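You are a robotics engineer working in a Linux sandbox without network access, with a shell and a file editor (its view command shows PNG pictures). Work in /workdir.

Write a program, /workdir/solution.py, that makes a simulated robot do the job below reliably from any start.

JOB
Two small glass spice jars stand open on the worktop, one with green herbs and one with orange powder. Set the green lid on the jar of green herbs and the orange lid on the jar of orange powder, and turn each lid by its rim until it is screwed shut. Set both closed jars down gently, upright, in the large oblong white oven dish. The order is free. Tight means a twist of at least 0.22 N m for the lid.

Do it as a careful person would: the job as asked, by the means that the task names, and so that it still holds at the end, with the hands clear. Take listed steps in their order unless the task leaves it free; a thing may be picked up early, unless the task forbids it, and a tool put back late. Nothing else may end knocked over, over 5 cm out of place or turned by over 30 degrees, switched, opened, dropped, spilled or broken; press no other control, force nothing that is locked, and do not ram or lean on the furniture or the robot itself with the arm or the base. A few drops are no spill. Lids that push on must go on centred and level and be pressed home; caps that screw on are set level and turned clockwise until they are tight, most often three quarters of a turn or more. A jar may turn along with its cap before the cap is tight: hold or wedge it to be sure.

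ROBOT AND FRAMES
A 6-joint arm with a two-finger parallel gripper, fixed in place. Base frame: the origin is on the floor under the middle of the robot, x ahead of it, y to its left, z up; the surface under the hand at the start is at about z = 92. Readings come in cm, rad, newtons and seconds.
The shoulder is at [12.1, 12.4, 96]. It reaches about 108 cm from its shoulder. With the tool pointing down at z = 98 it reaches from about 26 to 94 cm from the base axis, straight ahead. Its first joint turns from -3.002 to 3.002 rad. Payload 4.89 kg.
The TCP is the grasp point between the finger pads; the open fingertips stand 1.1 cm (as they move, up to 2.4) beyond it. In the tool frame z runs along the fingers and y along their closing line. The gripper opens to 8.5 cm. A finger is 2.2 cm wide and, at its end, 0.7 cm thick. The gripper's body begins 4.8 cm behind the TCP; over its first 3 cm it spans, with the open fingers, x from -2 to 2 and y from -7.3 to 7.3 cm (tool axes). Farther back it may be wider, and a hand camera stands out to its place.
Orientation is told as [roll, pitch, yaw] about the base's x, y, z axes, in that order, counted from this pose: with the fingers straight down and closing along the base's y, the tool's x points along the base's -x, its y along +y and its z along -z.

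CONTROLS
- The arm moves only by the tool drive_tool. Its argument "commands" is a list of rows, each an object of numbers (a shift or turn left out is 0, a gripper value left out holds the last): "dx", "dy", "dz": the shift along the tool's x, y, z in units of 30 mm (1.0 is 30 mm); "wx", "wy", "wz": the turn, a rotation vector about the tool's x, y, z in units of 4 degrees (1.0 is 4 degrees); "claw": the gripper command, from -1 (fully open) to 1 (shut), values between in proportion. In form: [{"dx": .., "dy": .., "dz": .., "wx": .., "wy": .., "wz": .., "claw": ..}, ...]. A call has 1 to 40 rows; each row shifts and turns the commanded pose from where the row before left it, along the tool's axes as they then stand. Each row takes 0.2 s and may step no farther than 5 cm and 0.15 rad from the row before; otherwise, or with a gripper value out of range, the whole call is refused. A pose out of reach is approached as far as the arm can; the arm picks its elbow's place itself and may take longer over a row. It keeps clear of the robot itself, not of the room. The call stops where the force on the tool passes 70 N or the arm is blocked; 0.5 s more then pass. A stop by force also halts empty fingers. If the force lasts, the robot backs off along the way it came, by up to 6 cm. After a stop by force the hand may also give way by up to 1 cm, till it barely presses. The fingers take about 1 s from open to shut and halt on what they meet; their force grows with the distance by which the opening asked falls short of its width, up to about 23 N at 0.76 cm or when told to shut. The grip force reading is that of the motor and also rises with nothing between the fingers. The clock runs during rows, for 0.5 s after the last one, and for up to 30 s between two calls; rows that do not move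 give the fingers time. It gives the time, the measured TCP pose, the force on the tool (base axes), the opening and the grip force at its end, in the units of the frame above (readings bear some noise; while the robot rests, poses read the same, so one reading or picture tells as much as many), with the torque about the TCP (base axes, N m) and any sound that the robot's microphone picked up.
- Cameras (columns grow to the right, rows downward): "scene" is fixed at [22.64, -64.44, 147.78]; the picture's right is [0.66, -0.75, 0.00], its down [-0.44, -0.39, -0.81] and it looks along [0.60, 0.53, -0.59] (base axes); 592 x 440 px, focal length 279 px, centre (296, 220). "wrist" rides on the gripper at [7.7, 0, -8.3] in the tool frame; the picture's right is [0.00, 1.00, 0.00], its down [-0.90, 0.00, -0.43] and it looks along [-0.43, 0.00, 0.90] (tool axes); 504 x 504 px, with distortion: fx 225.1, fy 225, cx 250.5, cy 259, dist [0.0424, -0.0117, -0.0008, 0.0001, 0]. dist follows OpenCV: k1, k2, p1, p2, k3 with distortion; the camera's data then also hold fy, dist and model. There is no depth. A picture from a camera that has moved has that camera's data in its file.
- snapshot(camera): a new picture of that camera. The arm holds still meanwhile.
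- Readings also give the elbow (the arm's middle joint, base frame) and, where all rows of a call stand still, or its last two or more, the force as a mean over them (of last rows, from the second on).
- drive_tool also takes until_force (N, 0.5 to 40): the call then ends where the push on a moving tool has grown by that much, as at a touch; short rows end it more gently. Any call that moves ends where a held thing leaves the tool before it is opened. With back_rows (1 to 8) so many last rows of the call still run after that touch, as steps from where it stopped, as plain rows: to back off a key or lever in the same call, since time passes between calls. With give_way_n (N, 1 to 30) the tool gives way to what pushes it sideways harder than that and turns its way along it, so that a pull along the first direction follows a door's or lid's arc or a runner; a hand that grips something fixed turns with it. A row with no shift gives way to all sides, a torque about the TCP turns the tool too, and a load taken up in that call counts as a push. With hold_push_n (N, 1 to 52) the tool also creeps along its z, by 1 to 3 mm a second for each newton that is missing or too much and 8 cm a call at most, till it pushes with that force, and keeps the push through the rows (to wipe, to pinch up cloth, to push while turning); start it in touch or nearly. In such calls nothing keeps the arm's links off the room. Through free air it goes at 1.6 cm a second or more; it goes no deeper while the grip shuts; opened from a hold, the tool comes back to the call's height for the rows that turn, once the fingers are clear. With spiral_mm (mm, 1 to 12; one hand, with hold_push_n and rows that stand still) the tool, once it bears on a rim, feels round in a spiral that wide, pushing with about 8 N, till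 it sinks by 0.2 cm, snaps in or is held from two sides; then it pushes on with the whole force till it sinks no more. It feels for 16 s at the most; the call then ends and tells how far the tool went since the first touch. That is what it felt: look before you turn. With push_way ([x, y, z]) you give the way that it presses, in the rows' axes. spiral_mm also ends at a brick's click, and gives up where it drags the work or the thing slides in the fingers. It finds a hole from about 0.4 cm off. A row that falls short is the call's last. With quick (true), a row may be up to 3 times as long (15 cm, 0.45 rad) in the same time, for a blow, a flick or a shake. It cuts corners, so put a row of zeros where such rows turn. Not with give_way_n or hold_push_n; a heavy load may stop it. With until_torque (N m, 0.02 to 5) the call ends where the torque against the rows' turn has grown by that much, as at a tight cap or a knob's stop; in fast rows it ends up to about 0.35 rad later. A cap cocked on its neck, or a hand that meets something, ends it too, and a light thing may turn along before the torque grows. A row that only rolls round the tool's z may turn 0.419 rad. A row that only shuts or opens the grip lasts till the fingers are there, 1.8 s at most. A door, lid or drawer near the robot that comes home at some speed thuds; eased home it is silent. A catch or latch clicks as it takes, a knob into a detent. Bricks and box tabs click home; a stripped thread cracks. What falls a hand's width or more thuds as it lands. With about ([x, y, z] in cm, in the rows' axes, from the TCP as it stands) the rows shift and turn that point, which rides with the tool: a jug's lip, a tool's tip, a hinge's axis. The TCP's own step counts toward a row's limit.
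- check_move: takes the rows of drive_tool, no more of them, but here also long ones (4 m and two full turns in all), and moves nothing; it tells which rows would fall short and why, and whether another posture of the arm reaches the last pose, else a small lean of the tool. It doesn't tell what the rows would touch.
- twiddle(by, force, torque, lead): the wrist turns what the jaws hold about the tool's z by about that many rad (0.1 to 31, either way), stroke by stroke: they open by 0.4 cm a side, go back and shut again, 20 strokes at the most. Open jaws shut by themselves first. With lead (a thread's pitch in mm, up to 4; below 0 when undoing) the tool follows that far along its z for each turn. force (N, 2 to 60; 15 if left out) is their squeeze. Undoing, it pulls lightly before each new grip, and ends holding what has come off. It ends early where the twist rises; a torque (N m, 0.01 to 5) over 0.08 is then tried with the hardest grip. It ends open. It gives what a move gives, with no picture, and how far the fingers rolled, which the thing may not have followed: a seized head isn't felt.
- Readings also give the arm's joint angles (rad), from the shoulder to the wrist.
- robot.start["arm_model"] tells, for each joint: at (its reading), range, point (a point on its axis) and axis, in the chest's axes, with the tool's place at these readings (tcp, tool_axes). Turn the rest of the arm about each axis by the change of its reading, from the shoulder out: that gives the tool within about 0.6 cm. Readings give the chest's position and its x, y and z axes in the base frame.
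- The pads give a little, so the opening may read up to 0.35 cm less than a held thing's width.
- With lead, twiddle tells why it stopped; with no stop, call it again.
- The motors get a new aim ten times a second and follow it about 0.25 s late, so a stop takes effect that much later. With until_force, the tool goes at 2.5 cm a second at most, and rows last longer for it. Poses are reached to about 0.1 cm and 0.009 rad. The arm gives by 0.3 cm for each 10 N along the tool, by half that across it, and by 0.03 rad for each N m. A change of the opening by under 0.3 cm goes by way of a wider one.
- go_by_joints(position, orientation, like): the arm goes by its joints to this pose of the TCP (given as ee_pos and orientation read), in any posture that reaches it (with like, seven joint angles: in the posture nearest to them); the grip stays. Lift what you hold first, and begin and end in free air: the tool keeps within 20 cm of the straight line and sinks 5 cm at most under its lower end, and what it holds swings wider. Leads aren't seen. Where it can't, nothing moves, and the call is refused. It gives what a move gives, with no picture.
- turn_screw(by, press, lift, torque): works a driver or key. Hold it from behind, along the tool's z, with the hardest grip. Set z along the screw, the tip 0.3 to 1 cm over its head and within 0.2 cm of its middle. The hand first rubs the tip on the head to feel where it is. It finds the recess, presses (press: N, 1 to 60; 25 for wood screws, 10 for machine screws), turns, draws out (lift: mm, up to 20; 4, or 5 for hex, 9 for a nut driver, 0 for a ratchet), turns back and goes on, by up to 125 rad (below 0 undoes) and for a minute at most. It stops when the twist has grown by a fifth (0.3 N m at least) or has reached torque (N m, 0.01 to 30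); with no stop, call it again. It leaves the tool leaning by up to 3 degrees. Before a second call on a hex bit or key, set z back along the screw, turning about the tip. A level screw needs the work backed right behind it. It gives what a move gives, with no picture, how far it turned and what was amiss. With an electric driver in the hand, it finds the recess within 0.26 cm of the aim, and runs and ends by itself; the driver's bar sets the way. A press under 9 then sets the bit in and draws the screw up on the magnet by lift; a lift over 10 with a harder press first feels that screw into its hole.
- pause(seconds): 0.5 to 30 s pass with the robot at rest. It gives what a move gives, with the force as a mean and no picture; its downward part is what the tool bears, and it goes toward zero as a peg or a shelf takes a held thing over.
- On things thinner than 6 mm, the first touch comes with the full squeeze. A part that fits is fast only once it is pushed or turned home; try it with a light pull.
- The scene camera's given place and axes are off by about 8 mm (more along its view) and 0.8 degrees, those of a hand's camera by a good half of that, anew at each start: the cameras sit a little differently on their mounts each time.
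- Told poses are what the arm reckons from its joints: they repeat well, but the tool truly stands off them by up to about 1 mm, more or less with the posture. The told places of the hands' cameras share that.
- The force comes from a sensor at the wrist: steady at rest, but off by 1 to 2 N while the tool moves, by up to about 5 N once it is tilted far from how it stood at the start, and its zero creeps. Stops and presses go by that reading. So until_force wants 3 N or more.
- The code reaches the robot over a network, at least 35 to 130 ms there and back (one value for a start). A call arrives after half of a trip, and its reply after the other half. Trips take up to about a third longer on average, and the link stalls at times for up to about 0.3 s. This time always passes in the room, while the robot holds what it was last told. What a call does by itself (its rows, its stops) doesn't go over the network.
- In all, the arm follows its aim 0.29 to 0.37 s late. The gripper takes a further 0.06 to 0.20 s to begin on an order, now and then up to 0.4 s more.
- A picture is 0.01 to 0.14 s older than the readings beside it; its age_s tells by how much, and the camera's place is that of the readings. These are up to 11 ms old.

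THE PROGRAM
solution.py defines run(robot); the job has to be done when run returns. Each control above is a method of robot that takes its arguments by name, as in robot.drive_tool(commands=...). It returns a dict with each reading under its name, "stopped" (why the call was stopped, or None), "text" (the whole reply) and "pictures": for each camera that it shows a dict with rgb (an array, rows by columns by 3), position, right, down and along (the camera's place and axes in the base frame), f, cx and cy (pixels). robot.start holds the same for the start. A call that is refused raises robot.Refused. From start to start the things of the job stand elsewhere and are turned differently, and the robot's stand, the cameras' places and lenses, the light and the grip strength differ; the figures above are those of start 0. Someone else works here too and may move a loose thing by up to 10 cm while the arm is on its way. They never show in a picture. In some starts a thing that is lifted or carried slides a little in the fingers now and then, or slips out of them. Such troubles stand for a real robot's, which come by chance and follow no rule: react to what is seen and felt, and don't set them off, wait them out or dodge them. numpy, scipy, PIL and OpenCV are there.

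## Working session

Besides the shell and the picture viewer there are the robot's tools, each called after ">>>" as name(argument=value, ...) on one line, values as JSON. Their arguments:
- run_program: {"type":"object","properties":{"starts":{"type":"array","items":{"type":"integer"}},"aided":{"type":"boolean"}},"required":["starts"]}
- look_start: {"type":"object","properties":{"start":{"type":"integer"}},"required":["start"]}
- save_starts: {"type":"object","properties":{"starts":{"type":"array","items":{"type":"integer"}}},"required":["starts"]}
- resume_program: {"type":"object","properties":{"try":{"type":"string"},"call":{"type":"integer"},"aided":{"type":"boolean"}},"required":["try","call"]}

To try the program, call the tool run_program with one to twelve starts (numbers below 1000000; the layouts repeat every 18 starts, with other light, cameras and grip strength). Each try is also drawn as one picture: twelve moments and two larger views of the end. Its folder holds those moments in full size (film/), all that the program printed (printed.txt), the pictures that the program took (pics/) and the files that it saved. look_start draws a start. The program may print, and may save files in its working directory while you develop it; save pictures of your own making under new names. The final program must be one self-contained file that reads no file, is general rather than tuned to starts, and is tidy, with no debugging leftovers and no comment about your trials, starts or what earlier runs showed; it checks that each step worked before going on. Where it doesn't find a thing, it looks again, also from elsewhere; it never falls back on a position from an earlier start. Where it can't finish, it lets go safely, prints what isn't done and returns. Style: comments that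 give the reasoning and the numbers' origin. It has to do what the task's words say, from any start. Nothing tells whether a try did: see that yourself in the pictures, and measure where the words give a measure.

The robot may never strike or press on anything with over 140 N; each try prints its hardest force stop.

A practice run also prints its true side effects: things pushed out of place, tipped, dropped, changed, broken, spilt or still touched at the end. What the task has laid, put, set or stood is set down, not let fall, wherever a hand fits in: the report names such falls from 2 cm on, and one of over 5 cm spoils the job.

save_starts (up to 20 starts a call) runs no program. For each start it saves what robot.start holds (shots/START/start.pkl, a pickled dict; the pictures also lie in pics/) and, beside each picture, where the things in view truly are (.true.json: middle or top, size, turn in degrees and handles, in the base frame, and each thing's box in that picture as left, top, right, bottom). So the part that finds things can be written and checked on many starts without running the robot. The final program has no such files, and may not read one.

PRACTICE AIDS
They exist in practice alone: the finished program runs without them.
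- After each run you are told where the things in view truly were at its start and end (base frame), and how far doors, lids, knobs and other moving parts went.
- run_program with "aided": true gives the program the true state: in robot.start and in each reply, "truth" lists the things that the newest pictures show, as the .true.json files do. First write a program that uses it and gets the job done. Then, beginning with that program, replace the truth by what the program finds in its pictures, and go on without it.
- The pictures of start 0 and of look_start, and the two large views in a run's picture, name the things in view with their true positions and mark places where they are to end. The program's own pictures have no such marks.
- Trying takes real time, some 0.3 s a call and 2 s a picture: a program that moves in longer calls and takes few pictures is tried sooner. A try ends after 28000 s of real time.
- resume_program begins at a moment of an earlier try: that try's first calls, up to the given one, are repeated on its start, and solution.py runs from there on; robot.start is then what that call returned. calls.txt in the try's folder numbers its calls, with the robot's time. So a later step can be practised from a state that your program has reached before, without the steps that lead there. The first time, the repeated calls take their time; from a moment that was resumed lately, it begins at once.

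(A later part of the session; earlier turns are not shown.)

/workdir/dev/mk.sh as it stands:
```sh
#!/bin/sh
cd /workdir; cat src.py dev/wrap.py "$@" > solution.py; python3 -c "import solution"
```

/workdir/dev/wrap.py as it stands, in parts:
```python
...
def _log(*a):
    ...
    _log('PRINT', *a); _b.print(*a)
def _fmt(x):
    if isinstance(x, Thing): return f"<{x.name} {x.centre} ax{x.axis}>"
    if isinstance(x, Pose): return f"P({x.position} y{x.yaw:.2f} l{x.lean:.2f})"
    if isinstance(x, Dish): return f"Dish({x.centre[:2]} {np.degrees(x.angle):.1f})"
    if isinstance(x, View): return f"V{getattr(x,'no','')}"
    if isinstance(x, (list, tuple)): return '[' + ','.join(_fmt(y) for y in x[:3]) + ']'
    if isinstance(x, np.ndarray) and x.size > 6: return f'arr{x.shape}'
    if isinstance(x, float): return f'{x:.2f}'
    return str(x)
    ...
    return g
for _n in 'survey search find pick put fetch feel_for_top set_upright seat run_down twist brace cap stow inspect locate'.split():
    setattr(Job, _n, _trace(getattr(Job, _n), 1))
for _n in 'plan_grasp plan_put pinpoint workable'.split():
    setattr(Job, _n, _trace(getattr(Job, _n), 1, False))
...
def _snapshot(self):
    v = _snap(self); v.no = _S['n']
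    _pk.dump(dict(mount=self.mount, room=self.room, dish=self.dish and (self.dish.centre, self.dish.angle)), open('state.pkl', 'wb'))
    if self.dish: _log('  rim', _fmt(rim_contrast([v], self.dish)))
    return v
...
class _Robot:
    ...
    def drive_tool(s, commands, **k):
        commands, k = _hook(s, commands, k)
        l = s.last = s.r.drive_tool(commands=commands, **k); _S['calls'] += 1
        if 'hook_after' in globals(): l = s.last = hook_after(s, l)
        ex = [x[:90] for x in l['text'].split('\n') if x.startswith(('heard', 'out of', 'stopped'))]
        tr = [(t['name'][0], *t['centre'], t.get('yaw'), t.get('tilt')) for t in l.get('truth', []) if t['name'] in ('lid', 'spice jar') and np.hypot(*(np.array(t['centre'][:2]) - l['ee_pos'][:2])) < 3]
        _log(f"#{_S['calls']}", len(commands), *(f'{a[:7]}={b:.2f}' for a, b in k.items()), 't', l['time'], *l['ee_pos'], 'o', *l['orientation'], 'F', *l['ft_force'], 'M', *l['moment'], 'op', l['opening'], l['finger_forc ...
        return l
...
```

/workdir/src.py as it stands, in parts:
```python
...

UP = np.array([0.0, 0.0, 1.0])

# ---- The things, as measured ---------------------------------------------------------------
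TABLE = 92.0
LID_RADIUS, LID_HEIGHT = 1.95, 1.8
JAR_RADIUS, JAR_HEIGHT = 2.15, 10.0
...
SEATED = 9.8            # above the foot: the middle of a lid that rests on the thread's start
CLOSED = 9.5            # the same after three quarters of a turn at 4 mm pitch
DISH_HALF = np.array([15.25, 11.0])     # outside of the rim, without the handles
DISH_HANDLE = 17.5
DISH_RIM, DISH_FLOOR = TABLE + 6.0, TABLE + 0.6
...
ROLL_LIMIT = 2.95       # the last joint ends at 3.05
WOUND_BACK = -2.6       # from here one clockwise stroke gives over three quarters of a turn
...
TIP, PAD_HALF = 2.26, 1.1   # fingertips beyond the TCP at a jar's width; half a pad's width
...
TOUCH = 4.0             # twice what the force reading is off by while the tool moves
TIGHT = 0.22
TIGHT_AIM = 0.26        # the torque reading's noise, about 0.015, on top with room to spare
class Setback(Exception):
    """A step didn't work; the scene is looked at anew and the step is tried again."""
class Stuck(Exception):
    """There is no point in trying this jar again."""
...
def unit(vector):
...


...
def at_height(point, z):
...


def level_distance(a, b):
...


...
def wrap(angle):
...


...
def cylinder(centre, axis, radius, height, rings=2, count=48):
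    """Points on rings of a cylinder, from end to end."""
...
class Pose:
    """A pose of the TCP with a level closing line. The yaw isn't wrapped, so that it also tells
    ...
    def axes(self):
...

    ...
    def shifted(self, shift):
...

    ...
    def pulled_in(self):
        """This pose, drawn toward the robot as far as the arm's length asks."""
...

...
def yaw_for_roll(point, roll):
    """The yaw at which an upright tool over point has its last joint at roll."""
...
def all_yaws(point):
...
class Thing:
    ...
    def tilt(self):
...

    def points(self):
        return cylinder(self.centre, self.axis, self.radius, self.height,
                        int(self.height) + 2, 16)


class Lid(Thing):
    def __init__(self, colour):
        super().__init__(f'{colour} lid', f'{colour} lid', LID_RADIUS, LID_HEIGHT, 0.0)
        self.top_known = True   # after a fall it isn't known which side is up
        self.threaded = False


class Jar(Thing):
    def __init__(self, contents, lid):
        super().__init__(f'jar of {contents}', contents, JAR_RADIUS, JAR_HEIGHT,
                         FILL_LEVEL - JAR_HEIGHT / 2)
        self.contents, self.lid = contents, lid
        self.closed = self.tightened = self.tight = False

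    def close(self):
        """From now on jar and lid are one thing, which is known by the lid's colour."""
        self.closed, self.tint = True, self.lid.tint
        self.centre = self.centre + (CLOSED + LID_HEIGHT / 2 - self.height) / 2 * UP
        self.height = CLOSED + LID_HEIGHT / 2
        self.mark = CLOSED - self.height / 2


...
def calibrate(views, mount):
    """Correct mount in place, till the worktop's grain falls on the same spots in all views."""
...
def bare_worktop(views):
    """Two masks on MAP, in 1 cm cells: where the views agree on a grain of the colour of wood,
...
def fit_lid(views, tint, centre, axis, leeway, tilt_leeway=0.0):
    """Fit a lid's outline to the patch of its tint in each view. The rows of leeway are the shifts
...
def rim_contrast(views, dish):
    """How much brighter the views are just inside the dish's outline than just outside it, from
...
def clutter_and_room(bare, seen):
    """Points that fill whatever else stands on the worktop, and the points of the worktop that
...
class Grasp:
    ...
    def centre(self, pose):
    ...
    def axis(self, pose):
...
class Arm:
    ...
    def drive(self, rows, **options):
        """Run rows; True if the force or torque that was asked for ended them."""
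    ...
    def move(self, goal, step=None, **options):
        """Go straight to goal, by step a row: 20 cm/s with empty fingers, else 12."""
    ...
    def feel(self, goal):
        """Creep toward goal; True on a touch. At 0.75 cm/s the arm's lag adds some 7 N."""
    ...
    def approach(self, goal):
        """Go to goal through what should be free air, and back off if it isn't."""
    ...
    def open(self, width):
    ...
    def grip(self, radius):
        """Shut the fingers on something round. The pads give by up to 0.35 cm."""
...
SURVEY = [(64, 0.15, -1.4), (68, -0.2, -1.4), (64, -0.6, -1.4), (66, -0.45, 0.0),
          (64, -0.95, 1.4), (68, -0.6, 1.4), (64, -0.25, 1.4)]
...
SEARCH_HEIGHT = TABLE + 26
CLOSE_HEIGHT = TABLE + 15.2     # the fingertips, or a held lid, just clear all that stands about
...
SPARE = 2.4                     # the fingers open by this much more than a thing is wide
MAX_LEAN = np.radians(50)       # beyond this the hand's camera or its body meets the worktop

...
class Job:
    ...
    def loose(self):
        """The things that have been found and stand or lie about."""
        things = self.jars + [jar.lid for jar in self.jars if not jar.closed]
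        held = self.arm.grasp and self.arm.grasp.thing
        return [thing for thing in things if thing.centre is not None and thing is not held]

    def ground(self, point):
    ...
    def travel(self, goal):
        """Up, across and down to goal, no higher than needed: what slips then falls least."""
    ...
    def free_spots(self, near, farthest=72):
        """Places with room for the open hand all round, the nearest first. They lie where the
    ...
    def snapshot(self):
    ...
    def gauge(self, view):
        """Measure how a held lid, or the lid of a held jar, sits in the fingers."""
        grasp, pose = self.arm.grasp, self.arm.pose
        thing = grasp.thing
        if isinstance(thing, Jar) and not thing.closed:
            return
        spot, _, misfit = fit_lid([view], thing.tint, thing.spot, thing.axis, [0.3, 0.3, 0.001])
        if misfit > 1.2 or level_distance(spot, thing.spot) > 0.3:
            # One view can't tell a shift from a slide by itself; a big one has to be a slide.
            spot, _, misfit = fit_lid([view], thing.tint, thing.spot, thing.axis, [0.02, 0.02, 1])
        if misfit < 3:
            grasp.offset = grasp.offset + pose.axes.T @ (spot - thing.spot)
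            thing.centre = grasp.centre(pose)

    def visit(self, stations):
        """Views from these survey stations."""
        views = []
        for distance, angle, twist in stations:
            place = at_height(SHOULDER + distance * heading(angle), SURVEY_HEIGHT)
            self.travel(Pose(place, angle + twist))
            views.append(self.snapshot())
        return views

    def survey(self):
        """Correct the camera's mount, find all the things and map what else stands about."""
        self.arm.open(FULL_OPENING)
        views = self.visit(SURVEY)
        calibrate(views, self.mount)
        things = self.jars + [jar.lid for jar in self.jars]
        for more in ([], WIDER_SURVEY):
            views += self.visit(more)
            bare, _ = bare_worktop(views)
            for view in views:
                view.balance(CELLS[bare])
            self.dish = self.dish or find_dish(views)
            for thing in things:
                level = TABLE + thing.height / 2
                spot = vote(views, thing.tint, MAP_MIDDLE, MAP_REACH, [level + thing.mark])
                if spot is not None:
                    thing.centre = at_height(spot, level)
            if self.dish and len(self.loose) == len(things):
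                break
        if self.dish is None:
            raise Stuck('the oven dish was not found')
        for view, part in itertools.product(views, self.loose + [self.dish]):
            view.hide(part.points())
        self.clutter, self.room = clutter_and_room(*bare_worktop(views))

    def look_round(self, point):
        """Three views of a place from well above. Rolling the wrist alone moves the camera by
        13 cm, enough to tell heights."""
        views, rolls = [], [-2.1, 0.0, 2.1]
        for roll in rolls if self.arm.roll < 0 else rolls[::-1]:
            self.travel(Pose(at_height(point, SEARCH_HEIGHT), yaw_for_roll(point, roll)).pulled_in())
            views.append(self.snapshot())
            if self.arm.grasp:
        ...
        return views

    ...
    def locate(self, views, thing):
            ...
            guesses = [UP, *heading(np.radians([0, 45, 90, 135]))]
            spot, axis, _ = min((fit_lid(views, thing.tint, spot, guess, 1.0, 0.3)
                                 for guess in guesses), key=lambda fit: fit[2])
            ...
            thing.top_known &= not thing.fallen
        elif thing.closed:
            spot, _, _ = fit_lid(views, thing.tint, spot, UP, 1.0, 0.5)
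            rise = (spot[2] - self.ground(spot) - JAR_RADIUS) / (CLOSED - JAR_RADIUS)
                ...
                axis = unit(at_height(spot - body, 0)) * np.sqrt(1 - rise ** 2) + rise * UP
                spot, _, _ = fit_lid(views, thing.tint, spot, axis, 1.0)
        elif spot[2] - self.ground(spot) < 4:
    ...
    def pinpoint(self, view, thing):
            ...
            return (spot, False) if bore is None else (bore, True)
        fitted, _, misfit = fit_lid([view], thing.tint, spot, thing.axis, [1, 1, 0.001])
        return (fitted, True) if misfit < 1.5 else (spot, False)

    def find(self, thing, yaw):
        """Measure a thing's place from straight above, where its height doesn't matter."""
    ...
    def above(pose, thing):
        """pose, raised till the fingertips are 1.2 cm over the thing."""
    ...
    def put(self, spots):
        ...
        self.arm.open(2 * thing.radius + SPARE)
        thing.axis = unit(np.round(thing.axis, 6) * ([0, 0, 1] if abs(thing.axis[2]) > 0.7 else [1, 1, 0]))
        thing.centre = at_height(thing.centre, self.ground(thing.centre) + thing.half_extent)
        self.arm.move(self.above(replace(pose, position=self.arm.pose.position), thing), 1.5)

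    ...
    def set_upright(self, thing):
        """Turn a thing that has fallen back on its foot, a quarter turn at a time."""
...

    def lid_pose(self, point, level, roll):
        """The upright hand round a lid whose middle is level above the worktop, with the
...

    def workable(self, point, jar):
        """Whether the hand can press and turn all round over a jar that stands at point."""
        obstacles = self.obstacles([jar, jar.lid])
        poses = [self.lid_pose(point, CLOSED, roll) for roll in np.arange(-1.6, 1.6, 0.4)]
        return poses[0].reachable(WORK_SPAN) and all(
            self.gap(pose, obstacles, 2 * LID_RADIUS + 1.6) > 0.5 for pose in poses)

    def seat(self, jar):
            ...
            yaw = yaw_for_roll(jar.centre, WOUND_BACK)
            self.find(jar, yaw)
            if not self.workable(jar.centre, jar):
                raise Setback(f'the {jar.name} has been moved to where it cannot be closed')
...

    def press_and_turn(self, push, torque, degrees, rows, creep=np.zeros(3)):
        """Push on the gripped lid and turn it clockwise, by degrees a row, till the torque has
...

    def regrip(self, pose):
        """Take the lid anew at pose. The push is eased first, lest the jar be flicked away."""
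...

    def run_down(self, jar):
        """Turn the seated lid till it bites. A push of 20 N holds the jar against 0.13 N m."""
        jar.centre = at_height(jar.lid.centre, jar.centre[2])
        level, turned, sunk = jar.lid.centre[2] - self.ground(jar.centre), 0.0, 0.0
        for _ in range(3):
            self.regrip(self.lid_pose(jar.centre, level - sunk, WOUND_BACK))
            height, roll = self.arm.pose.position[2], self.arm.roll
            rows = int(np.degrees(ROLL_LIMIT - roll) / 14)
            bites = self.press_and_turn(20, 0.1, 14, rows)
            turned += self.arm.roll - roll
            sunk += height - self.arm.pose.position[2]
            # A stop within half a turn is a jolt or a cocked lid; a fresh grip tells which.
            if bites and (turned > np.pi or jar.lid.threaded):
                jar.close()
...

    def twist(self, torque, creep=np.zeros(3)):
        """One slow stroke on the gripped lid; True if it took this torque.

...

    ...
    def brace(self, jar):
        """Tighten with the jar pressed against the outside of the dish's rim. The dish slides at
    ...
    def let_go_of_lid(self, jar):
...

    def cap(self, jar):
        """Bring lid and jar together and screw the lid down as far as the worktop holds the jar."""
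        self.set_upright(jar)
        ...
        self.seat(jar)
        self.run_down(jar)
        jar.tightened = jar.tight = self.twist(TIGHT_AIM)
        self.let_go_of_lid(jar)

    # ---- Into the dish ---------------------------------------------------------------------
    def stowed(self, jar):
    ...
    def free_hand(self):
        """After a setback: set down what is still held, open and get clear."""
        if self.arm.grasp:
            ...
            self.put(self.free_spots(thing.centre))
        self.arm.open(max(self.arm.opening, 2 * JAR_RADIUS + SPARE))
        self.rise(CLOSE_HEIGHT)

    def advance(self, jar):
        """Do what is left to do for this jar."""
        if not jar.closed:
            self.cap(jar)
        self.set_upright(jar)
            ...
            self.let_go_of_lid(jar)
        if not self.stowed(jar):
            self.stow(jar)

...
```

```bash
cd /workdir && grep -ho "op 3\.[89][0-9]* [0-9.]*" runs/005_*/log.txt runs/006_*/log.txt runs/004_*/log.txt -m1 2>/dev/null | tr '\n' ';'; echo; cut -c1-150 runs/009_start0/log.txt | grep -A1 "^tight\|^push" | cut -c1-190; cut -c1-150 runs/007_start0/log.txt | grep "^tight\|^push"
python3 - <<'E'
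s=open('src.py').read()
def rep(a,b,n=1):
    global s
    assert s.count(a)>=1,a
    assert n!=1 or s.count(a)==1,(s.count(a),a)
    s=s.replace(a,b)
def between(a,b,new):
    global s
    i=s.index(a); j=s.index(b,i); s=s[:i]+new+s[j:]
rep("""UP = np.array([0.0, 0.0, 1.0])
""","""UP = np.array([0.0, 0.0, 1.0])
ANY_WAY, LEVEL_WAYS = np.eye(3), np.eye(3)[:2]
""")
rep("CLOSED = 9.5            # the same after three quarters of a turn at 4 mm pitch\n","CLOSED = 9.5            # the same after three quarters of a turn\nPITCH = 0.4\n")
rep("""        self.threaded = False
""","")
between("        self.closed = self.tightened = self.tight = False","        self.centre = self.centre + (CLOSED",'''        self.lidded = False     # its lid rests on it
        self.turned = 0.0       # how far the lid has been turned since
        self.closed = False     # the thread has bitten
        self.tightened = False  # all that can be done to tighten it has been done
        self.tight = False      # and the lid was felt to take the torque

    def add_lid(self):
        """From now on jar and lid are one thing, which is known by the lid's colour."""
        self.lidded, self.tint = True, self.lid.tint
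''')
rep("for jar in self.jars if not jar.closed]\n        held","for jar in self.jars if not jar.lidded]\n        held")
between("        if isinstance(thing, Jar) and not thing.closed:\n            return\n","    def visit",'''        if isinstance(thing, Jar) and not thing.lidded:
            return
        # One view tells depth poorly, so a slide straight down is tried first.
        for leeway in (np.array([UP, 0.05 * pose.axes[:, 1]]), ANY_WAY):
            spot, _, misfit = fit_lid([view], thing.tint, thing.spot, thing.axis, leeway)
            if misfit < 1.2:
                grasp.offset = grasp.offset + pose.axes.T @ (spot - thing.spot)
                thing.centre = grasp.centre(pose)
                return

''')
rep("""        self.clutter, self.room = clutter_and_room(*bare_worktop(views))

    def look_round(self, point):
        \"\"\"Three views of a place from well above. Rolling the wrist alone moves the camera by
        13 cm, enough to tell heights.\"\"\"""","""        self.clutter, self.room = clutter_and_room(*bare_worktop(views))
        # From one height alone a shift of the camera is hard to tell from a tilt.
        close = self.look_round(self.free_spots(self.arm.pose.position)[0], CLOSE_HEIGHT)
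        calibrate(views[:len(SURVEY)] + close, self.mount)

    def look_round(self, point, z=SEARCH_HEIGHT):
        \"\"\"Three views of a place from above. Rolling the wrist alone moves the camera by 13 cm,
        enough to tell heights.\"\"\"""")
rep("self.travel(Pose(at_height(point, SEARCH_HEIGHT), yaw_for_roll(point, roll)).pulled_in())","self.travel(Pose(at_height(point, z), yaw_for_roll(point, roll)).pulled_in())")
rep("fit_lid(views, thing.tint, spot, guess, 1.0, 0.3)","fit_lid(views, thing.tint, spot, guess, ANY_WAY, 0.3)")
rep("""        elif thing.closed:
            spot, _, _ = fit_lid(views, thing.tint, spot, UP, 1.0, 0.5)""","""        elif thing.lidded:
            spot, _, _ = fit_lid(views, thing.tint, spot, UP, ANY_WAY, 0.5)""")
rep("fit_lid(views, thing.tint, spot, axis, 1.0)","fit_lid(views, thing.tint, spot, axis, ANY_WAY)")
rep("if isinstance(thing, Jar) and not thing.closed:\n            bore","if isinstance(thing, Jar) and not thing.lidded:\n            bore")
rep("thing.axis, [1, 1, 0.001])","thing.axis, LEVEL_WAYS)")
rep("""        thing.axis = unit(np.round(thing.axis, 6) * ([0, 0, 1] if abs(thing.axis[2]) > 0.7 else [1, 1, 0]))
""","""        thing.settle()
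""")
rep("""    def points(self):
        return cylinder(self.centre, self.axis, self.radius, self.height,""","""    def settle(self):
        \"\"\"At rest on a level surface its axis is either upright or level.\"\"\"
        self.axis = unit(self.axis * (UP if abs(self.axis[2]) > 0.7 else 1 - UP))

    def points(self):
        return cylinder(self.centre, self.axis, self.radius, self.height,""")
between("    def lid_pose(self","    def workable",'''    def lid_pose(self, point, yaw, turned=np.inf):
        """The upright hand round the lid of a jar at point, with the fingertips 0.3 cm short of
        the lid's lower edge and so well clear of the jar's shoulder."""
        level = max(SEATED - PITCH * turned / (2 * np.pi), CLOSED)
        return Pose(at_height(point, self.ground(point) + level - LID_HEIGHT / 2 + 0.3 + TIP), yaw)

''')
rep("poses = [self.lid_pose(point, CLOSED, roll) for roll in np.arange(-1.6, 1.6, 0.4)]","poses = [self.lid_pose(point, yaw) for yaw in all_yaws(point)[::2]]")
rep("2 * LID_RADIUS + 1.6) > 0.5 for pose","REGRIP_OPENING) > 0.5 for pose")
rep("MAX_LEAN = np","REGRIP_OPENING = 2 * LID_RADIUS + 1.6\nMAX_LEAN = np")
between("    def press_and_turn","    def press_and_turn",'''    def release_lid(self, jar):
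        """Let the seated lid settle, and see that it does so level: pressing on a cocked lid
        would shoot it off the jar. A cocked lid is taken off again."""
        grasp, lid = self.arm.grasp, jar.lid
        self.arm.open(REGRIP_OPENING)
        seated = at_height(lid.centre, self.ground(jar.centre) + SEATED)
        spot, _, misfit = fit_lid([self.snapshot()], lid.tint, seated, UP, LEVEL_WAYS)
        if misfit > 1.5 or level_distance(spot, seated) > 0.4:
            self.arm.grasp = grasp
            self.arm.drive([{'claw': 1.0}])
            raise Setback(f'the {lid.name} sits askew')
        jar.centre = at_height(lid.centre, jar.centre[2])
        jar.add_lid()

    def grip_lid(self, jar, yaw):
        """Take the lid on its jar by the rim, be the hand round it already or elsewhere."""
        pose = self.lid_pose(jar.centre, yaw, jar.turned)
        if np.linalg.norm(self.arm.pose.position - pose.position) < 1.5:
            self.loosen()
            self.arm.move(pose)
        else:
            self.arm.open(2 * LID_RADIUS + SPARE)
            self.find(jar, yaw)
            pose = self.lid_pose(jar.centre, yaw, jar.turned)
            self.travel(self.above(pose, jar))
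            self.arm.approach(pose)
        self.arm.grip(LID_RADIUS)

    def loosen(self):
        """Open the fingers round a lid. Any push is eased first, lest the jar be flicked away."""
        if self.arm.opening < REGRIP_OPENING - 0.5:
            self.arm.drive([{}] * 4, hold_push_n=2)
            self.arm.open(REGRIP_OPENING)

''')
between("    def regrip(self","    def twist(",'''    def run_down(self, jar):
        """Turn the seated lid till it bites. A push of 20 N holds the jar against 0.13 N m."""
        for _ in range(4):
            self.grip_lid(jar, yaw_for_roll(jar.centre, WOUND_BACK))
            roll = self.arm.roll
            bites = self.press_and_turn(20, 0.1, 14, int(np.degrees(ROLL_LIMIT - roll) / 14))
            jar.turned += self.arm.roll - roll
            if bites and jar.turned > np.pi:    # a stop within half a turn is only a jolt
                jar.closed = True
                return
        raise Stuck(f'the {jar.lid.name} does not screw down')

''')
between("        self.find(jar, yaw)\n        pose = replace(self.lid_pose","    def cap(",'''        self.grip_lid(jar, yaw)
        pose = self.arm.pose
        self.arm.move(pose.shifted(0.3 * UP), 0.3)
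        touched = self.arm.feel(pose.shifted(0.3 * UP + 3 * inward))
        self.arm.feel(self.arm.pose.shifted(-1.0 * UP))
        jar.centre = start = at_height(self.arm.pose.position, jar.centre[2])
        if not touched:
            raise Setback('the dish is not where it was seen')
        for torque in (TIGHT_AIM, TIGHT):
            jar.tight = self.twist(torque, 0.05 * inward)
            jar.centre = at_height(self.arm.pose.position, jar.centre[2])
            if jar.tight:
                break
            self.grip_lid(jar, yaw)
        self.dish.centre = self.dish.centre + inward * max((jar.centre - start) @ inward - 0.2, 0)

''')
rep("Bring lid and jar together and screw the lid down as far as the worktop holds the jar.","Bring the jar to where it can be closed, and set its lid on it.")
rep("""        self.run_down(jar)
        jar.tightened = jar.tight = self.twist(TIGHT_AIM)
        self.let_go_of_lid(jar)
""","""        self.release_lid(jar)
""")
between("        if not jar.closed:\n            self.cap(jar)","        if not self.stowed(jar):\n            self.stow",'''        if not jar.lidded:
            self.cap(jar)
        if not jar.closed:
            self.run_down(jar)
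            jar.tightened = jar.tight = self.twist(TIGHT_AIM)
            self.free_hand()
        self.set_upright(jar)
        if not jar.tightened:
            self.brace(jar)
            jar.tightened = True
            self.free_hand()
''')
rep('''"""After a setback: set down what is still held, open and get clear."""''','''"""Set down what is still held, open and get clear."""''')
rep("""        self.arm.open(max(self.arm.opening, 2 * JAR_RADIUS + SPARE))
""","""        elif self.arm.reading['ft_force'][2] > TOUCH:
            self.loosen()
        self.arm.open(max(self.arm.opening, 2 * JAR_RADIUS + SPARE))
""")
open('src.py','w').write(s)
w=open('dev/wrap.py').read()
w=w.replace("seat run_down twist","seat release_lid grip_lid run_down twist").replace("plan_grasp plan_put pinpoint workable","plan_grasp plan_put pinpoint")
w=w.replace("""ex = [x[:90] for x in l['text'].split('\\n') if x.startswith(('heard', 'out of', 'stopped'))]""","""ex = [x[:90] for x in l['text'].split('\\n') if x.startswith(('heard', 'out of'))]""")
w=w.replace("(l['stopped'] or '')[:60]","(l['stopped'] or '').replace('stopped in row ', 'STOP').replace('the ', '')[:22]")
w=w.replace("*ex, *tr)","*ex, *(' '.join(map(str, t)) for t in tr))")
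w=w.replace("if self.dish: _log('  rim', _fmt(rim_contrast([v], self.dish)))","if self.dish and rim_contrast([v], self.dish)[1] > 20: _log('  rim', np.round(rim_contrast([v], self.dish), 2))")
w=w.replace("def _fmt(x):\n","def _fmt(x):\n    if isinstance(x, np.ndarray) and x.ndim == 2: return f'a{len(x)}'\n")
open('dev/wrap.py','w').write(w)
E
sh dev/mk.sh
```

```text
op 3.87 22.5;op 3.88 37.6;op 3.88 28.7;op 3.89 28.8;op 3.89 25.0;op 3.87 30.0;
push 67.9 [71.57, -32.5, 102.84] [-0.001, -0.012, -0.372] F [-1.8, 0.6, 24.2] Mz 0.01 op 3.87 22.6 j6 -0.274  [('s', 71.5, -32.6, 97.0, 172.0, 1), ('l
      uv [ -0.05 -13.27] Fuv [1.8 0.5] [([64.3, -43.6, 95.0], 147.0)]
tight 69.2 [71.55, -32.57, 102.84] [0.004, -0.021, -0.534] F [2.5, 0.6, 23.4] Mz 0.09 op 3.87 22.8 j6 -0.113  [('s', 71.6, -32.6, 97.0, 163.0, 0), ('l
      uv [ -0.07 -13.2 ] Fuv [-1.8 -1.9] [([64.3, -43.6, 95.0], 147.0)]
tight 70.5 [71.59, -32.62, 102.84] [0.004, -0.019, -0.695] F [5.5, 3.4, 25.3] Mz 0.24 op 3.87 22.3 j6 0.049  [('s', 71.6, -32.7, 97.0, 158.0, 0), ('l'
      uv [ -0.13 -13.18] Fuv [-2.8 -5.8] [([64.3, -43.6, 95.0], 147.0)]
tight 71.8 [71.58, -32.77, 102.85] [0.009, -0.019, -0.866] F [7.4, 4.5, 23.1] Mz 0.16 op 3.87 22.3 j6 0.216  [('s', 71.6, -32.8, 97.0, 149.0, 0), ('l'
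      uv [ -0.21 -13.05] Fuv [-3.8 -7.8] [([64.2, -43.7, 95.0], 147.0)]
tight 73.1 [71.47, -32.91, 102.85] [0.012, -0.023, -1.033] F [8.1, 1.6, 25.6] Mz 0.12 op 3.87 22.6 j6 0.382  [('s', 71.6, -33.0, 97.0, 139.0, 1), ('l'
      uv [ -0.19 -12.87] Fuv [-5.9 -5.8] [([64.1, -43.8, 95.0], 147.0)]
tight 74.4 [71.38, -33.04, 102.86] [0.012, -0.021, -1.201] F [6.6, 1.7, 25.9] Mz 0.19 op 3.87 22.5 j6 0.548  [('s', 71.5, -33.1, 97.0, 130.0, 1), ('l'
      uv [ -0.19 -12.71] Fuv [-4.6 -5. ] [([64.0, -43.9, 95.0], 147.0)]
tight 76.0 [71.25, -33.19, 102.82] [0.014, -0.016, -1.372] F [5.5, 0.2, 23.1] Mz 0.09 op 3.87 22.8 j6 0.717  [('s', 71.3, -33.3, 97.0, 120.0, 1), ('l'
      uv [ -0.16 -12.52] Fuv [-4.5 -3.2] [([63.8, -44.1, 95.0], 148.0)]
tight 77.3 [71.17, -33.32, 102.84] [0.016, -0.016, -1.536] F [6.8, 0.7, 23.8] Mz 0.14 op 3.87 22.6 j6 0.88  [('s', 71.2, -33.4, 97.0, 110.0, 1), ('l',
      uv [ -0.16 -12.36] Fuv [-5.3 -4.3] [([63.6, -44.2, 95.0], 148.0)]
tight 78.6 [71.07, -33.43, 102.82] [0.017, -0.012, -1.705] F [5.4, 0.5, 25.7] Mz 0.21 op 3.87 22.7 j6 1.045  [('s', 71.1, -33.6, 97.0, 101.0, 1), ('l'
      uv [ -0.14 -12.22] Fuv [-4.3 -3.4] [([63.5, -44.3, 95.0], 148.0)]
push 68.8 [64.24, -43.61, 103.46] [0.004, -0.009, -0.602] F [-1.7, 1.1, 24.5] Mz 0.02 op 3.87 22.2 j6 -0.229  [('s', 64.2, -43.7, 97.6, 159.0, 0), ('l
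tight 70.2 [64.37, -43.58, 103.44] [0.002, -0.008, -0.904] F [-0.6, 1.0, 24.6] Mz 0.15 op 3.87 22.7 j6 0.079  [('s', 64.4, -43.6, 97.6, 142.0, 0), ('l
tight 71.5 [64.32, -43.62, 103.44] [0.003, -0.011, -1.22] F [0.2, -1.3, 24.3] Mz 0.15 op 3.87 23.1 j6 0.393  [('s', 64.3, -43.7, 97.6, 124.0, 0), ('l'
tight 72.8 [64.34, -43.61, 103.44] [0.005, -0.01, -1.533] F [0.2, -0.4, 23.7] Mz 0.15 op 3.87 22.9 j6 0.707  [('s', 64.3, -43.7, 97.6, 106.0, 0), ('l'
```

>>> run_program(starts=[36], aided=true)

```text
start 36: the program ran to its end; ended at 350 s after 196 calls; force stops 0; side effects: none; picture: runs/015_start36/film.png
truly, at the start (base frame, cm): spice jar middle [81.4, -14.1, 97.0], turned -74.0 degrees; spice jar middle [75.0, -2.4, 97.0], turned -159.0 degrees; oven dish middle [64.3, -43.6, 95.0], turned 147.0 degrees
truly, at the end (base frame, cm): spice jar middle [68.5, -46.2, 97.6], turned -112.0 degrees; spice jar middle [60.1, -40.8, 97.6], turned 160.0 degrees; oven dish middle [64.3, -43.6, 95.0], turned 147.0 degrees; lid middle [68.5, -46.2, 102.1], turned 62.0 degrees; lid middle [60.1, -40.8, 102.1], turned -74.0 degrees; sweet pepper tuna can ring pull middle [91.6, -60.4, 100.4], turned to -0.0 degrees (shut 0.0, open 95.0); sweet pepper tuna can lid middle [92.4, -60.7, 100.2], turned -51.0 degrees; ring-pull sweet pepper tuna can middle [92.4, -60.7, 98.4], turned -51.0 degrees; ring-pull hot pepper tuna can middle [92.4, -60.7, 94.1], turned -47.0 degrees
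truly, parts that move: sweet pepper tuna can ring pull turns from 0 (shut) to 95 (open) degrees: -0 at the start, -0 to -0 on the way, -0 at the end; unsalted corn tuna can ring pull turns from 0 (shut) to 95 (open) degrees: -0 at the start, -0 to -0 on the way, -0 at the end
The jar of orange powder is done.
The jar of green herbs is done.
```

```bash
cd /workdir && cut -c1-200 runs/015_start36/log.txt | sed -n '18,150p' | grep -v "plan_\|set_upright\|snap"
```

```text
  #16 4 t 24.4 68.02 -17.03 124.04 o 0.002 -0.002 1.62 F -0.1 0.3 -0.8 M -0.03 -0.01 0.01 op 8.53 0.2 j6 -2.098 
  #17 5 t 27.1 68.05 -16.97 107.18 o -0.004 0.0 1.622 F -0.4 -0.6 -0.4 M 0.09 -0.07 0.01 op 8.53 0.1 j6 -2.098 
  #19 18 t 31.6 68.07 -17.0 107.19 o 0.002 -0.002 -0.48 F 0.1 -0.1 -0.2 M 0.0 0.01 0.0 op 8.53 0.0 j6 0.002 
  #21 18 t 36.0 68.09 -17.02 107.16 o -0.003 -0.004 -2.569 F 0.6 -0.3 -0.4 M 0.04 0.07 -0.01 op 8.53 0.2 j6 2.093 
    rim [ 0.63 27.15]
 #23 1 t 38.9 68.09 -17.02 107.16 o -0.003 -0.004 -2.567 F 0.5 -0.9 -0.2 M 0.12 0.06 -0.01 op 8.53 0.0 j6 2.091 
 > cap <jar of orange powder [74.8 -2.4 97. ] ax[0. 0. 1.]>
  > pick <orange lid [75.52  6.44 92.9 ] ax[0. 0. 1.]>
   #24 1 t 40.2 68.08 -17.01 107.17 o 0.004 0.0 -2.567 F 0.2 -0.1 0.1 M 0.0 0.03 0.0 op 6.32 0.1 j6 2.091 
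   > find <orange lid [75.52  6.44 92.9 ] ax[0. 0. 1.]> -2.30
    #25 5 t 42.2 70.4 0.65 107.26 o -0.002 0.0 -2.302 F 0.2 -0.6 -0.6 M 0.08 0.01 -0.01 op 6.32 0.0 j6 2.101 
     = fit_lid [V11] orange lid [75.61  6.44 92.9 ] [0. 0. 1.] a2 -> [[75.71  6.4  92.9 ],[0. 0. 1.],0.39]
    = pinpoint V11 <orange lid [75.52  6.44 92.9 ] ax[0. 0. 1.]> -> [[75.71  6.4  92.9 ],True]
   #27 2 t 43.6 75.72 6.37 107.18 o -0.002 -0.002 -2.302 F -0.3 -0.8 -1.2 M 0.12 -0.06 0.0 op 6.32 0.0 j6 2.201  l 75.7 6.4 92.9 -45.0 0
   #28 20 until_f=6.00 t 48.3 75.8 6.38 97.27 o -0.002 0.0 -2.294 F -0.2 -0.3 -0.5 M 0.03 -0.02 0.01 op 6.32 0.1 j6 2.192  l 75.7 6.4 92.9 -45.0 0
    = fit_lid [V12] orange lid [75.72  6.36 92.9 ] [0. 0. 1.] a2 -> [[75.77  6.46 92.9 ],[0. 0. 1.],0.85]
   = pinpoint V12 <orange lid [75.71  6.4  92.9 ] ax[0. 0. 1.]> -> [[75.77  6.46 92.9 ],True]
   #30 6 until_f=6.00 t 50.4 75.69 6.37 94.46 o 0.002 0.0 -2.302 F -0.1 0.2 0.0 M -0.02 -0.02 0.02 op 6.32 0.1 j6 2.201  l 75.7 6.4 92.9 -45.0 0
   #31 1 t 52.0 75.69 6.37 94.45 o 0.002 0.0 -2.302 F 0.1 0.1 0.0 M -0.01 0.03 0.01 op 3.91 22.2 j6 2.201  l 75.7 6.3 92.9 -45.0 0
   #32 3 t 53.3 75.64 6.36 96.45 o 0.002 0.0 -2.302 F 0.2 -0.5 -1.3 M 0.08 0.0 -0.01 op 3.91 22.2 j6 2.201  l 75.7 6.3 94.9 -45.0 0
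  > seat <jar of orange powder [74.8 -2.4 97. ] ax[0. 0. 1.]>
   > find <jar of orange powder [74.8 -2.4 97. ] ax[0. 0. 1.]> 2.37
    #33 5 t 55.1 75.67 6.34 107.21 o -0.005 0.0 -2.302 F -0.1 -0.4 -1.1 M 0.07 -0.03 0.0 op 3.91 22.1 j6 2.199  l 75.7 6.3 105.7 -45.0 1
    #34 39 t 63.6 69.33 3.0 107.15 o -0.005 0.002 2.369 F 0.3 0.2 -0.6 M -0.03 0.03 0.0 op 3.91 21.8 j6 -2.536  l 69.3 3.0 105.6 -137.0 1
    = fit_lid [V13] orange lid [ 69.36   2.97 105.6 ] [-0.  0.  1.] a2 -> [[ 69.42   3.04 105.42],[-0.  0.  1.],1.16]
    = pinpoint V13 <jar of orange powder [74.8 -2.4 97. ] ax[0. 0. 1.]> -> [[75.05 -2.33 98.5 ],True]
   #36 4 t 65.4 74.95 -2.42 107.2 o 0.004 0.002 2.367 F -0.6 0.5 -0.3 M -0.07 -0.09 0.0 op 3.91 21.8 j6 -2.597  s 75.0 -2.4 97.0 -159.0 0 l 74.9 -2.4 105.6 -138.0 0
   #37 2 until_f=6.00 t 66.5 74.92 -2.35 106.52 o -0.004 0.0 2.375 F 0.4 -0.3 -0.5 M 0.03 0.05 -0.02 op 3.91 22.0 j6 -2.606  s 75.0 -2.4 97.0 -159.0 0 l 74.9 -2.3 105.0 -137.0 1
   #38 3 t 67.9 74.91 -2.32 105.2 o -0.002 0.0 2.375 F 0.5 -0.4 0.3 M 0.05 0.06 0.0 op 3.91 22.2 j6 -2.606  s 75.0 -2.4 97.0 -159.0 0 l 74.9 -2.3 103.7 -137.0 1
   #39 16 until_f=4.00 t 71.5 74.94 -2.36 103.29 o 0.007 0.002 2.367 F 0.1 -0.1 0.4 M 0.06 0.05 0.01 op 3.91 21.7 j6 -2.594 STOP15: force on tool  s 74.9 -2.3 97.0 -159.0 0 l 75.0 -2.4 101.8 -138.0 0
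  > release_lid <jar of orange powder [75.05 -2.33 97.  ] ax[0. 0. 1.]>
   #40 1 t 72.8 74.94 -2.36 103.28 o 0.007 0.002 2.367 F 0.5 -0.3 0.0 M 0.04 0.06 0.0 op 5.52 0.0 j6 -2.594  s 74.9 -2.3 97.0 -159.0 0 l 74.9 -2.3 101.7 -138.0 0
   = fit_lid [V14] orange lid [ 75.03  -2.32 101.8 ] [0. 0. 1.] a2 -> [[ 75.35  -2.47 101.8 ],[0. 0. 1.],0.82]
 > run_down <jar of orange powder [75.03 -2.32 97.2 ] ax[0. 0. 1.]>
  > grip_lid <jar of orange powder [75.03 -2.32 97.2 ] ax[0. 0. 1.]> 2.37
   #42 1 t 74.0 75.0 -2.29 103.48 o -0.002 0.0 2.366 F 0.1 -0.5 -0.7 M 0.07 0.01 0.0 op 5.52 0.0 j6 -2.595  s 74.9 -2.3 97.0 -159.0 0 l 74.9 -2.3 101.7 -138.0 0
   #43 1 t 75.9 75.0 -2.31 103.49 o -0.004 0.0 2.372 F 0.1 0.0 -0.2 M -0.01 0.02 0.0 op 3.91 21.6 j6 -2.602  s 75.0 -2.3 97.0 -159.0 0 l 75.0 -2.3 101.8 -138.0 0
  #44 4 hold_pu=20.00 t 77.5 75.01 -2.33 103.46 o -0.005 0.003 2.372 F -3.1 -1.4 21.4 M 0.07 0.13 0.01 op 3.91 21.4 j6 -2.602  s 75.0 -2.3 97.0 -158.0 0 l 75.0 -2.3 101.7 -137.0 0
  #45 22 hold_pu=20.00 until_t=0.10 t 82.2 75.06 -2.35 103.18 o 0.002 0.005 -2.157 F 1.0 -0.5 0.4 M 0.05 0.06 -0.02 op 3.91 20.8 j6 1.927 STOP20: torque grew by s 75.1 -2.4 97.0 -168.0 0 l 75.1 -2.4 1
 > twist 0.26
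  #46 4 hold_pu=24.96 t 83.7 75.07 -2.35 103.16 o 0.003 0.005 -2.159 F -1.6 0.1 25.1 M 0.16 0.2 0.0 op 3.91 21.6 j6 1.929  s 75.1 -2.4 97.0 -168.0 0 l 75.1 -2.4 101.5 -37.0 0
  #47 10 hold_pu=24.96 until_t=0.26 t 88.0 75.14 -2.35 103.13 o 0.009 0.012 -2.677 F 0.3 -0.7 24.1 M 0.17 -0.01 0.16 op 3.91 21.9 j6 2.449  s 75.2 -2.4 97.0 165.0 0 l 75.2 -2.4 101.5 -67.0 0
 < twist False
 #48 4 hold_pu=2.00 t 89.6 75.13 -2.35 103.14 o 0.007 0.011 -2.683 F 2.1 -1.9 3.0 M 0.05 -0.14 0.01 op 3.91 21.5 j6 2.454  s 75.2 -2.4 97.0 164.0 0 l 75.2 -2.4 101.5 -67.0 0
 #49 1 t 90.9 75.11 -2.36 102.98 o -0.002 0.007 -2.683 F -0.1 -0.2 0.1 M 0.02 -0.03 -0.01 op 5.52 0.1 j6 2.452  s 75.1 -2.4 97.0 164.0 0 l 75.1 -2.4 101.5 -67.0 0
 #50 1 t 92.4 75.11 -2.36 102.99 o -0.002 0.007 -2.683 F -0.1 -0.2 0.0 M 0.02 -0.02 0.0 op 6.73 0.0 j6 2.452  s 75.1 -2.4 97.0 164.0 0 l 75.1 -2.4 101.5 -67.0 0
 #51 2 t 93.5 75.11 -2.37 107.25 o 0.0 0.007 -2.683 F 0.4 -0.3 -0.8 M 0.06 0.04 -0.02 op 6.73 0.0 j6 2.452  s 75.1 -2.4 97.0 164.0 0 l 75.1 -2.4 101.5 -67.0 0
 > brace <jar of orange powder [75.03 -2.32 97.2 ] ax[0. 0. 1.]>
  > pick <jar of orange powder [75.03 -2.32 97.2 ] ax[0. 0. 1.]>
   > find <jar of orange powder [75.03 -2.32 97.2 ] ax[0. 0. 1.]> -2.63
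    #52 2 t 94.8 68.43 -6.31 107.2 o 0.002 0.003 -2.63 F 0.4 -0.1 -0.7 M 0.0 0.06 -0.01 op 6.73 0.1 j6 2.314 
     = fit_lid [V15] orange lid [ 75.12  -2.32 101.5 ] [0. 0. 1.] a2 -> [[ 75.19  -2.35 101.5 ],[0. 0. 1.],0.23]
    = pinpoint V15 <jar of orange powder [75.03 -2.32 97.2 ] ax[0. 0. 1.]> -> [[ 75.19  -2.35 101.5 ],True]
   #54 2 t 96.2 75.2 -2.3 107.18 o -0.004 -0.009 -2.625 F 0.1 -0.2 -0.6 M 0.04 -0.01 -0.01 op 6.73 0.0 j6 2.398  s 75.1 -2.4 97.0 164.0 0 l 75.1 -2.4 101.5 -67.0 0
   #55 3 until_f=6.00 t 97.5 75.21 -2.29 105.85 o 0.004 -0.002 -2.625 F -0.1 -0.3 0.1 M 0.04 -0.03 0.01 op 6.73 0.1 j6 2.398  s 75.1 -2.4 97.0 164.0 0 l 75.1 -2.4 101.5 -67.0 0
    = fit_lid [V16] orange lid [ 75.29  -2.33 101.5 ] [0. 0. 1.] a2 -> [[ 75.49  -2.19 101.5 ],[0. 0. 1.],0.43]
   = pinpoint V16 <jar of orange powder [75.19 -2.35 97.2 ] ax[0. 0. 1.]> -> [[ 75.49  -2.19 101.5 ],True]
   #57 14 until_f=6.00 t 101.2 75.21 -2.32 99.13 o 0.0 0.005 -2.625 F 0.7 -0.5 0.6 M 0.06 0.08 -0.01 op 6.73 0.1 j6 2.395  s 75.1 -2.4 97.0 164.0 0 l 75.1 -2.4 101.5 -67.0 0
   #58 1 t 103.4 75.21 -2.33 99.13 o 0.0 0.005 -2.625 F 0.6 -0.4 0.3 M 0.03 0.07 0.01 op 4.15 21.6 j6 2.395  s 75.1 -2.4 97.0 164.0 0 l 75.1 -2.4 101.5 -67.0 0
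   #59 2 t 104.6 75.21 -2.3 101.08 o -0.003 -0.005 -2.634 F 0.0 -0.5 -2.1 M 0.08 -0.03 -0.01 op 4.15 21.9 j6 2.405  s 75.1 -2.4 98.9 164.0 1 l 75.2 -2.4 103.4 -68.0 1
  > put [[ 72.33 -31.25  92.  ]]
   #60 1 t 105.5 75.21 -2.32 103.14 o -0.002 -0.002 -2.632 F -0.1 -0.4 -2.1 M 0.06 -0.05 -0.01 op 4.15 22.1 j6 2.403  s 75.1 -2.4 101.0 164.0 0 l 75.2 -2.4 105.5 -68.0 0
   #61 12 t 108.7 72.32 -31.3 103.19 o 0.003 0.0 -2.421 F 0.0 0.2 -2.8 M -0.03 0.01 -0.02 op 4.15 21.4 j6 1.798  s 72.3 -31.4 101.1 176.0 1 l 72.3 -31.4 105.5 -56.0 1
   #62 5 until_f=6.00 t 110.4 72.45 -31.12 101.13 o 0.005 0.0 -2.421 F -0.6 -0.3 -1.1 M 0.05 -0.08 0.01 op 4.15 21.9 j6 1.799  s 72.4 -31.2 99.0 176.0 1 l 72.4 -31.2 103.5 -56.0 1
   #63 21 until_f=4.00 t 114.5 72.32 -31.23 99.14 o -0.003 0.0 -2.421 F 0.3 -0.6 0.7 M 0.09 0.02 -0.02 op 4.15 21.7 j6 1.796 STOP18: force on tool  s 72.2 -31.3 97.0 176.0 0 l 72.3 -31.3 101.5 -56.0 0
   #64 7 until_f=4.00 t 116.0 72.32 -31.23 99.14 o -0.003 0.0 -2.421 F 0.9 -1.0 0.8 M 0.13 0.06 -0.01 op 4.15 21.6 j6 1.796 STOP4: force on tool c s 72.2 -31.3 97.0 176.0 0 l 72.3 -31.3 101.5 -56.0 0
   #65 1 t 117.3 72.32 -31.22 99.14 o -0.003 0.0 -2.421 F 0.5 -0.7 -0.2 M 0.1 0.09 -0.01 op 6.73 0.0 j6 1.798  s 72.2 -31.3 97.0 176.0 0 l 72.2 -31.3 101.5 -56.0 0
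   #66 5 t 119.0 72.32 -31.21 105.84 o -0.002 0.0 -2.421 F -0.5 -0.7 -0.7 M 0.1 -0.09 -0.02 op 6.73 0.0 j6 1.798  s 72.2 -31.3 97.0 176.0 0 l 72.2 -31.3 101.5 -56.0 0
  > grip_lid <jar of orange powder [ 72.29 -31.25  97.2 ] ax[0. 0. 1.]> -0.33
   #67 1 t 120.2 72.33 -31.21 105.81 o -0.002 0.0 -2.423 F -0.2 -0.2 -0.8 M 0.02 -0.04 -0.01 op 6.32 0.1 j6 1.799  s 72.2 -31.3 97.0 176.0 0 l 72.2 -31.3 101.5 -56.0 0
   > find <jar of orange powder [ 72.29 -31.25  97.2 ] ax[0. 0. 1.]> -0.33
    #68 1 t 121.1 72.29 -31.23 107.19 o 0.0 0.0 -2.423 F -0.1 -0.5 -0.8 M 0.08 -0.03 -0.01 op 6.32 0.0 j6 1.799  s 72.2 -31.3 97.0 176.0 0 l 72.2 -31.3 101.5 -56.0 0
    #69 18 t 125.4 79.6 -33.67 107.25 o 0.003 -0.002 -0.332 F -0.1 -0.5 -0.5 M 0.07 -0.02 0.0 op 6.32 0.1 j6 -0.265 
      rim [ 0.96 35.  ]
     = fit_lid [V17] orange lid [ 72.29 -31.25 101.5 ] [0. 0. 1.] a2 -> [[ 72.26 -31.32 101.5 ],[0. 0. 1.],0.42]
    = pinpoint V17 <jar of orange powder [ 72.29 -31.25  97.2 ] ax[0. 0. 1.]> -> [[ 72.26 -31.32 101.5 ],True]
   #71 2 t 126.8 72.27 -31.38 107.21 o -0.003 0.0 -0.333 F 0.0 -0.6 -0.6 M 0.08 0.0 -0.01 op 6.32 0.1 j6 -0.291  s 72.2 -31.3 97.0 176.0 0 l 72.2 -31.3 101.5 -56.0 0
   #72 3 until_f=6.00 t 128.1 72.26 -31.23 105.88 o -0.003 0.0 -0.333 F 0.2 -0.7 0.0 M 0.1 0.01 0.0 op 6.32 0.0 j6 -0.29  s 72.2 -31.3 97.0 176.0 0 l 72.2 -31.3 101.5 -56.0 0
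   #73 6 until_f=6.00 t 130.1 72.24 -31.35 103.21 o 0.005 -0.003 -0.333 F 0.0 -1.0 0.3 M 0.14 -0.01 0.0 op 6.32 0.0 j6 -0.293  s 72.2 -31.3 97.0 176.0 0 l 72.2 -31.3 101.5 -56.0 0
   #74 1 t 132.2 72.24 -31.35 103.23 o 0.005 -0.003 -0.333 F -0.2 -0.8 0.4 M 0.12 -0.03 0.01 op 3.91 21.7 j6 -0.293  s 72.2 -31.3 97.0 176.0 0 l 72.2 -31.3 101.5 -56.0 0
  #75 1 t 133.2 72.28 -31.35 103.42 o -0.004 -0.002 -0.333 F -0.2 -0.6 -1.8 M 0.08 -0.04 0.0 op 3.91 21.5 j6 -0.291  s 72.2 -31.4 97.2 176.0 1 l 72.2 -31.4 101.7 -56.0 1
  #76 21 until_f=4.00 t 136.3 71.47 -32.46 103.53 o 0.002 -0.002 -0.333 F 0.5 0.5 -1.7 M 0.01 0.02 -0.01 op 3.91 21.1 j6 -0.312 STOP13: force on tool  s 71.4 -32.5 97.3 176.0 0 l 71.4 -32.5 101.8 -55.
  #77 7 until_f=4.00 t 138.1 71.49 -32.45 103.23 o 0.002 -0.002 -0.333 F -0.5 0.1 0.2 M 0.0 -0.11 0.0 op 3.91 20.8 j6 -0.312 STOP6: force on tool c s 71.4 -32.5 97.0 176.0 0 l 71.4 -32.5 101.5 -55.0 0
  > twist 0.26 [-0.03 -0.04  0.  ]
   #78 4 hold_pu=24.96 t 139.6 71.48 -32.44 103.22 o 0.002 -0.007 -0.334 F -1.4 0.9 23.0 M 0.15 0.05 -0.01 op 3.91 22.1 j6 -0.312  s 71.4 -32.5 97.0 176.0 0 l 71.4 -32.5 101.5 -55.0 0
   #79 10 hold_pu=24.96 until_t=0.26 t 142.7 71.55 -32.66 103.18 o 0.005 -0.009 -0.663 F -0.8 0.5 1.9 M 0.08 0.05 -0.01 op 3.91 20.9 j6 0.016 STOP8: torque grew by  s 71.5 -32.6 97.0 161.0 0 l 71.5 -3
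  < twist True
 #80 1 t 144.0 71.53 -32.65 103.14 o 0.005 -0.011 -0.662 F 0.0 0.0 0.1 M -0.01 -0.02 0.0 op 6.73 0.2 j6 0.014  s 71.5 -32.6 97.0 161.0 0 l 71.5 -32.6 101.5 -74.0 0
 #81 2 t 145.1 71.54 -32.64 107.21 o 0.005 -0.011 -0.662 F -0.4 -0.5 -0.7 M 0.09 -0.07 -0.02 op 6.73 0.1 j6 0.014  s 71.5 -32.6 97.0 161.0 0 l 71.5 -32.6 101.5 -74.0 0
 > stow <jar of orange powder [ 71.55 -32.66  97.2 ] ax[0. 0. 1.]>
  > pick <jar of orange powder [ 71.55 -32.66  97.2 ] ax[0. 0. 1.]>
   > find <jar of orange powder [ 71.55 -32.66  97.2 ] ax[0. 0. 1.]> 0.96
    #82 14 t 148.7 75.84 -26.48 107.16 o -0.001 0.002 0.957 F -0.2 -0.4 -0.5 M 0.07 -0.04 0.0 op 6.73 0.0 j6 -1.499 
      rim [ 0.99 25.  ]
     = fit_lid [V18] orange lid [ 71.59 -32.51 101.5 ] [0. 0. 1.] a2 -> [[ 71.57 -32.53 101.5 ],[0. 0. 1.],0.44]
    = pinpoint V18 <jar of orange powder [ 71.55 -32.66  97.2 ] ax[0. 0. 1.]> -> [[ 71.57 -32.53 101.5 ],True]
   #84 2 t 150.2 71.59 -32.56 107.17 o -0.002 -0.001 0.955 F -0.1 -0.3 -0.5 M 0.05 -0.02 0.0 op 6.73 0.0 j6 -1.6  s 71.5 -32.6 97.0 161.0 0 l 71.5 -32.6 101.5 -74.0 0
   #85 3 until_f=6.00 t 151.5 71.61 -32.54 105.87 o -0.002 0.0 0.955 F 0.0 -0.4 0.1 M 0.06 -0.01 0.0 op 6.73 0.1 j6 -1.599  s 71.5 -32.6 97.0 161.0 0 l 71.5 -32.6 101.5 -74.0 0
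     rim [ 0.98 25.  ]
    = fit_lid [V19] orange lid [ 71.54 -32.69 101.5 ] [0. 0. 1.] a2 -> [[ 71.47 -32.79 101.5 ],[0. 0. 1.],0.79]
   = pinpoint V19 <jar of orange powder [ 71.57 -32.53  97.2 ] ax[0. 0. 1.]> -> [[ 71.47 -32.79 101.5 ],True]
   #87 14 until_f=6.00 t 155.3 71.6 -32.54 99.13 o 0.007 0.002 0.963 F -0.3 -0.7 0.2 M 0.1 -0.05 0.01 op 6.73 0.0 j6 -1.607  s 71.5 -32.6 97.0 161.0 0 l 71.5 -32.6 101.5 -74.0 0
   #88 1 t 157.5 71.59 -32.53 99.15 o 0.007 0.0 0.963 F -0.3 -0.7 0.4 M 0.1 -0.04 0.0 op 4.15 22.3 j6 -1.607  s 71.6 -32.6 97.0 161.0 0 l 71.6 -32.6 101.5 -74.0 0
   #89 2 t 158.6 71.54 -32.5 101.04 o -0.002 -0.002 0.955 F 1.2 1.0 -2.5 M 0.02 0.04 -0.02 op 4.15 21.9 j6 -1.6  s 71.5 -32.6 98.9 161.0 0 l 71.5 -32.6 103.4 -74.0 0
  #90 3 t 160.1 71.5 -32.53 107.67 o -0.002 0.0 0.955 F -0.2 -0.4 -1.9 M 0.06 -0.03 -0.02 op 4.15 21.2 j6 -1.599  s 71.5 -32.7 105.5 160.0 0 l 71.5 -32.6 110.0 -74.0 0
  #91 6 t 162.1 60.14 -40.75 107.79 o 0.0 0.004 0.955 F 0.0 -1.1 -2.0 M 0.15 0.01 -0.01 op 4.15 21.6 j6 -1.798  s 60.1 -40.9 105.6 161.0 0 l 60.1 -40.8 110.1 -74.0 0
    rim [ 0.7  55.87]
  = fit_lid [V20] orange lid [ 60.14 -40.75 110.14] [0. 0. 1.] a2 -> [[ 60.21 -40.8  109.65],[0. 0. 1.],2.87]
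  = fit_lid [V20] orange lid [ 60.14 -40.75 110.14] [0. 0. 1.] a3 -> [[ 60.28 -40.82 109.68],[0. 0. 1.],2.15]
```

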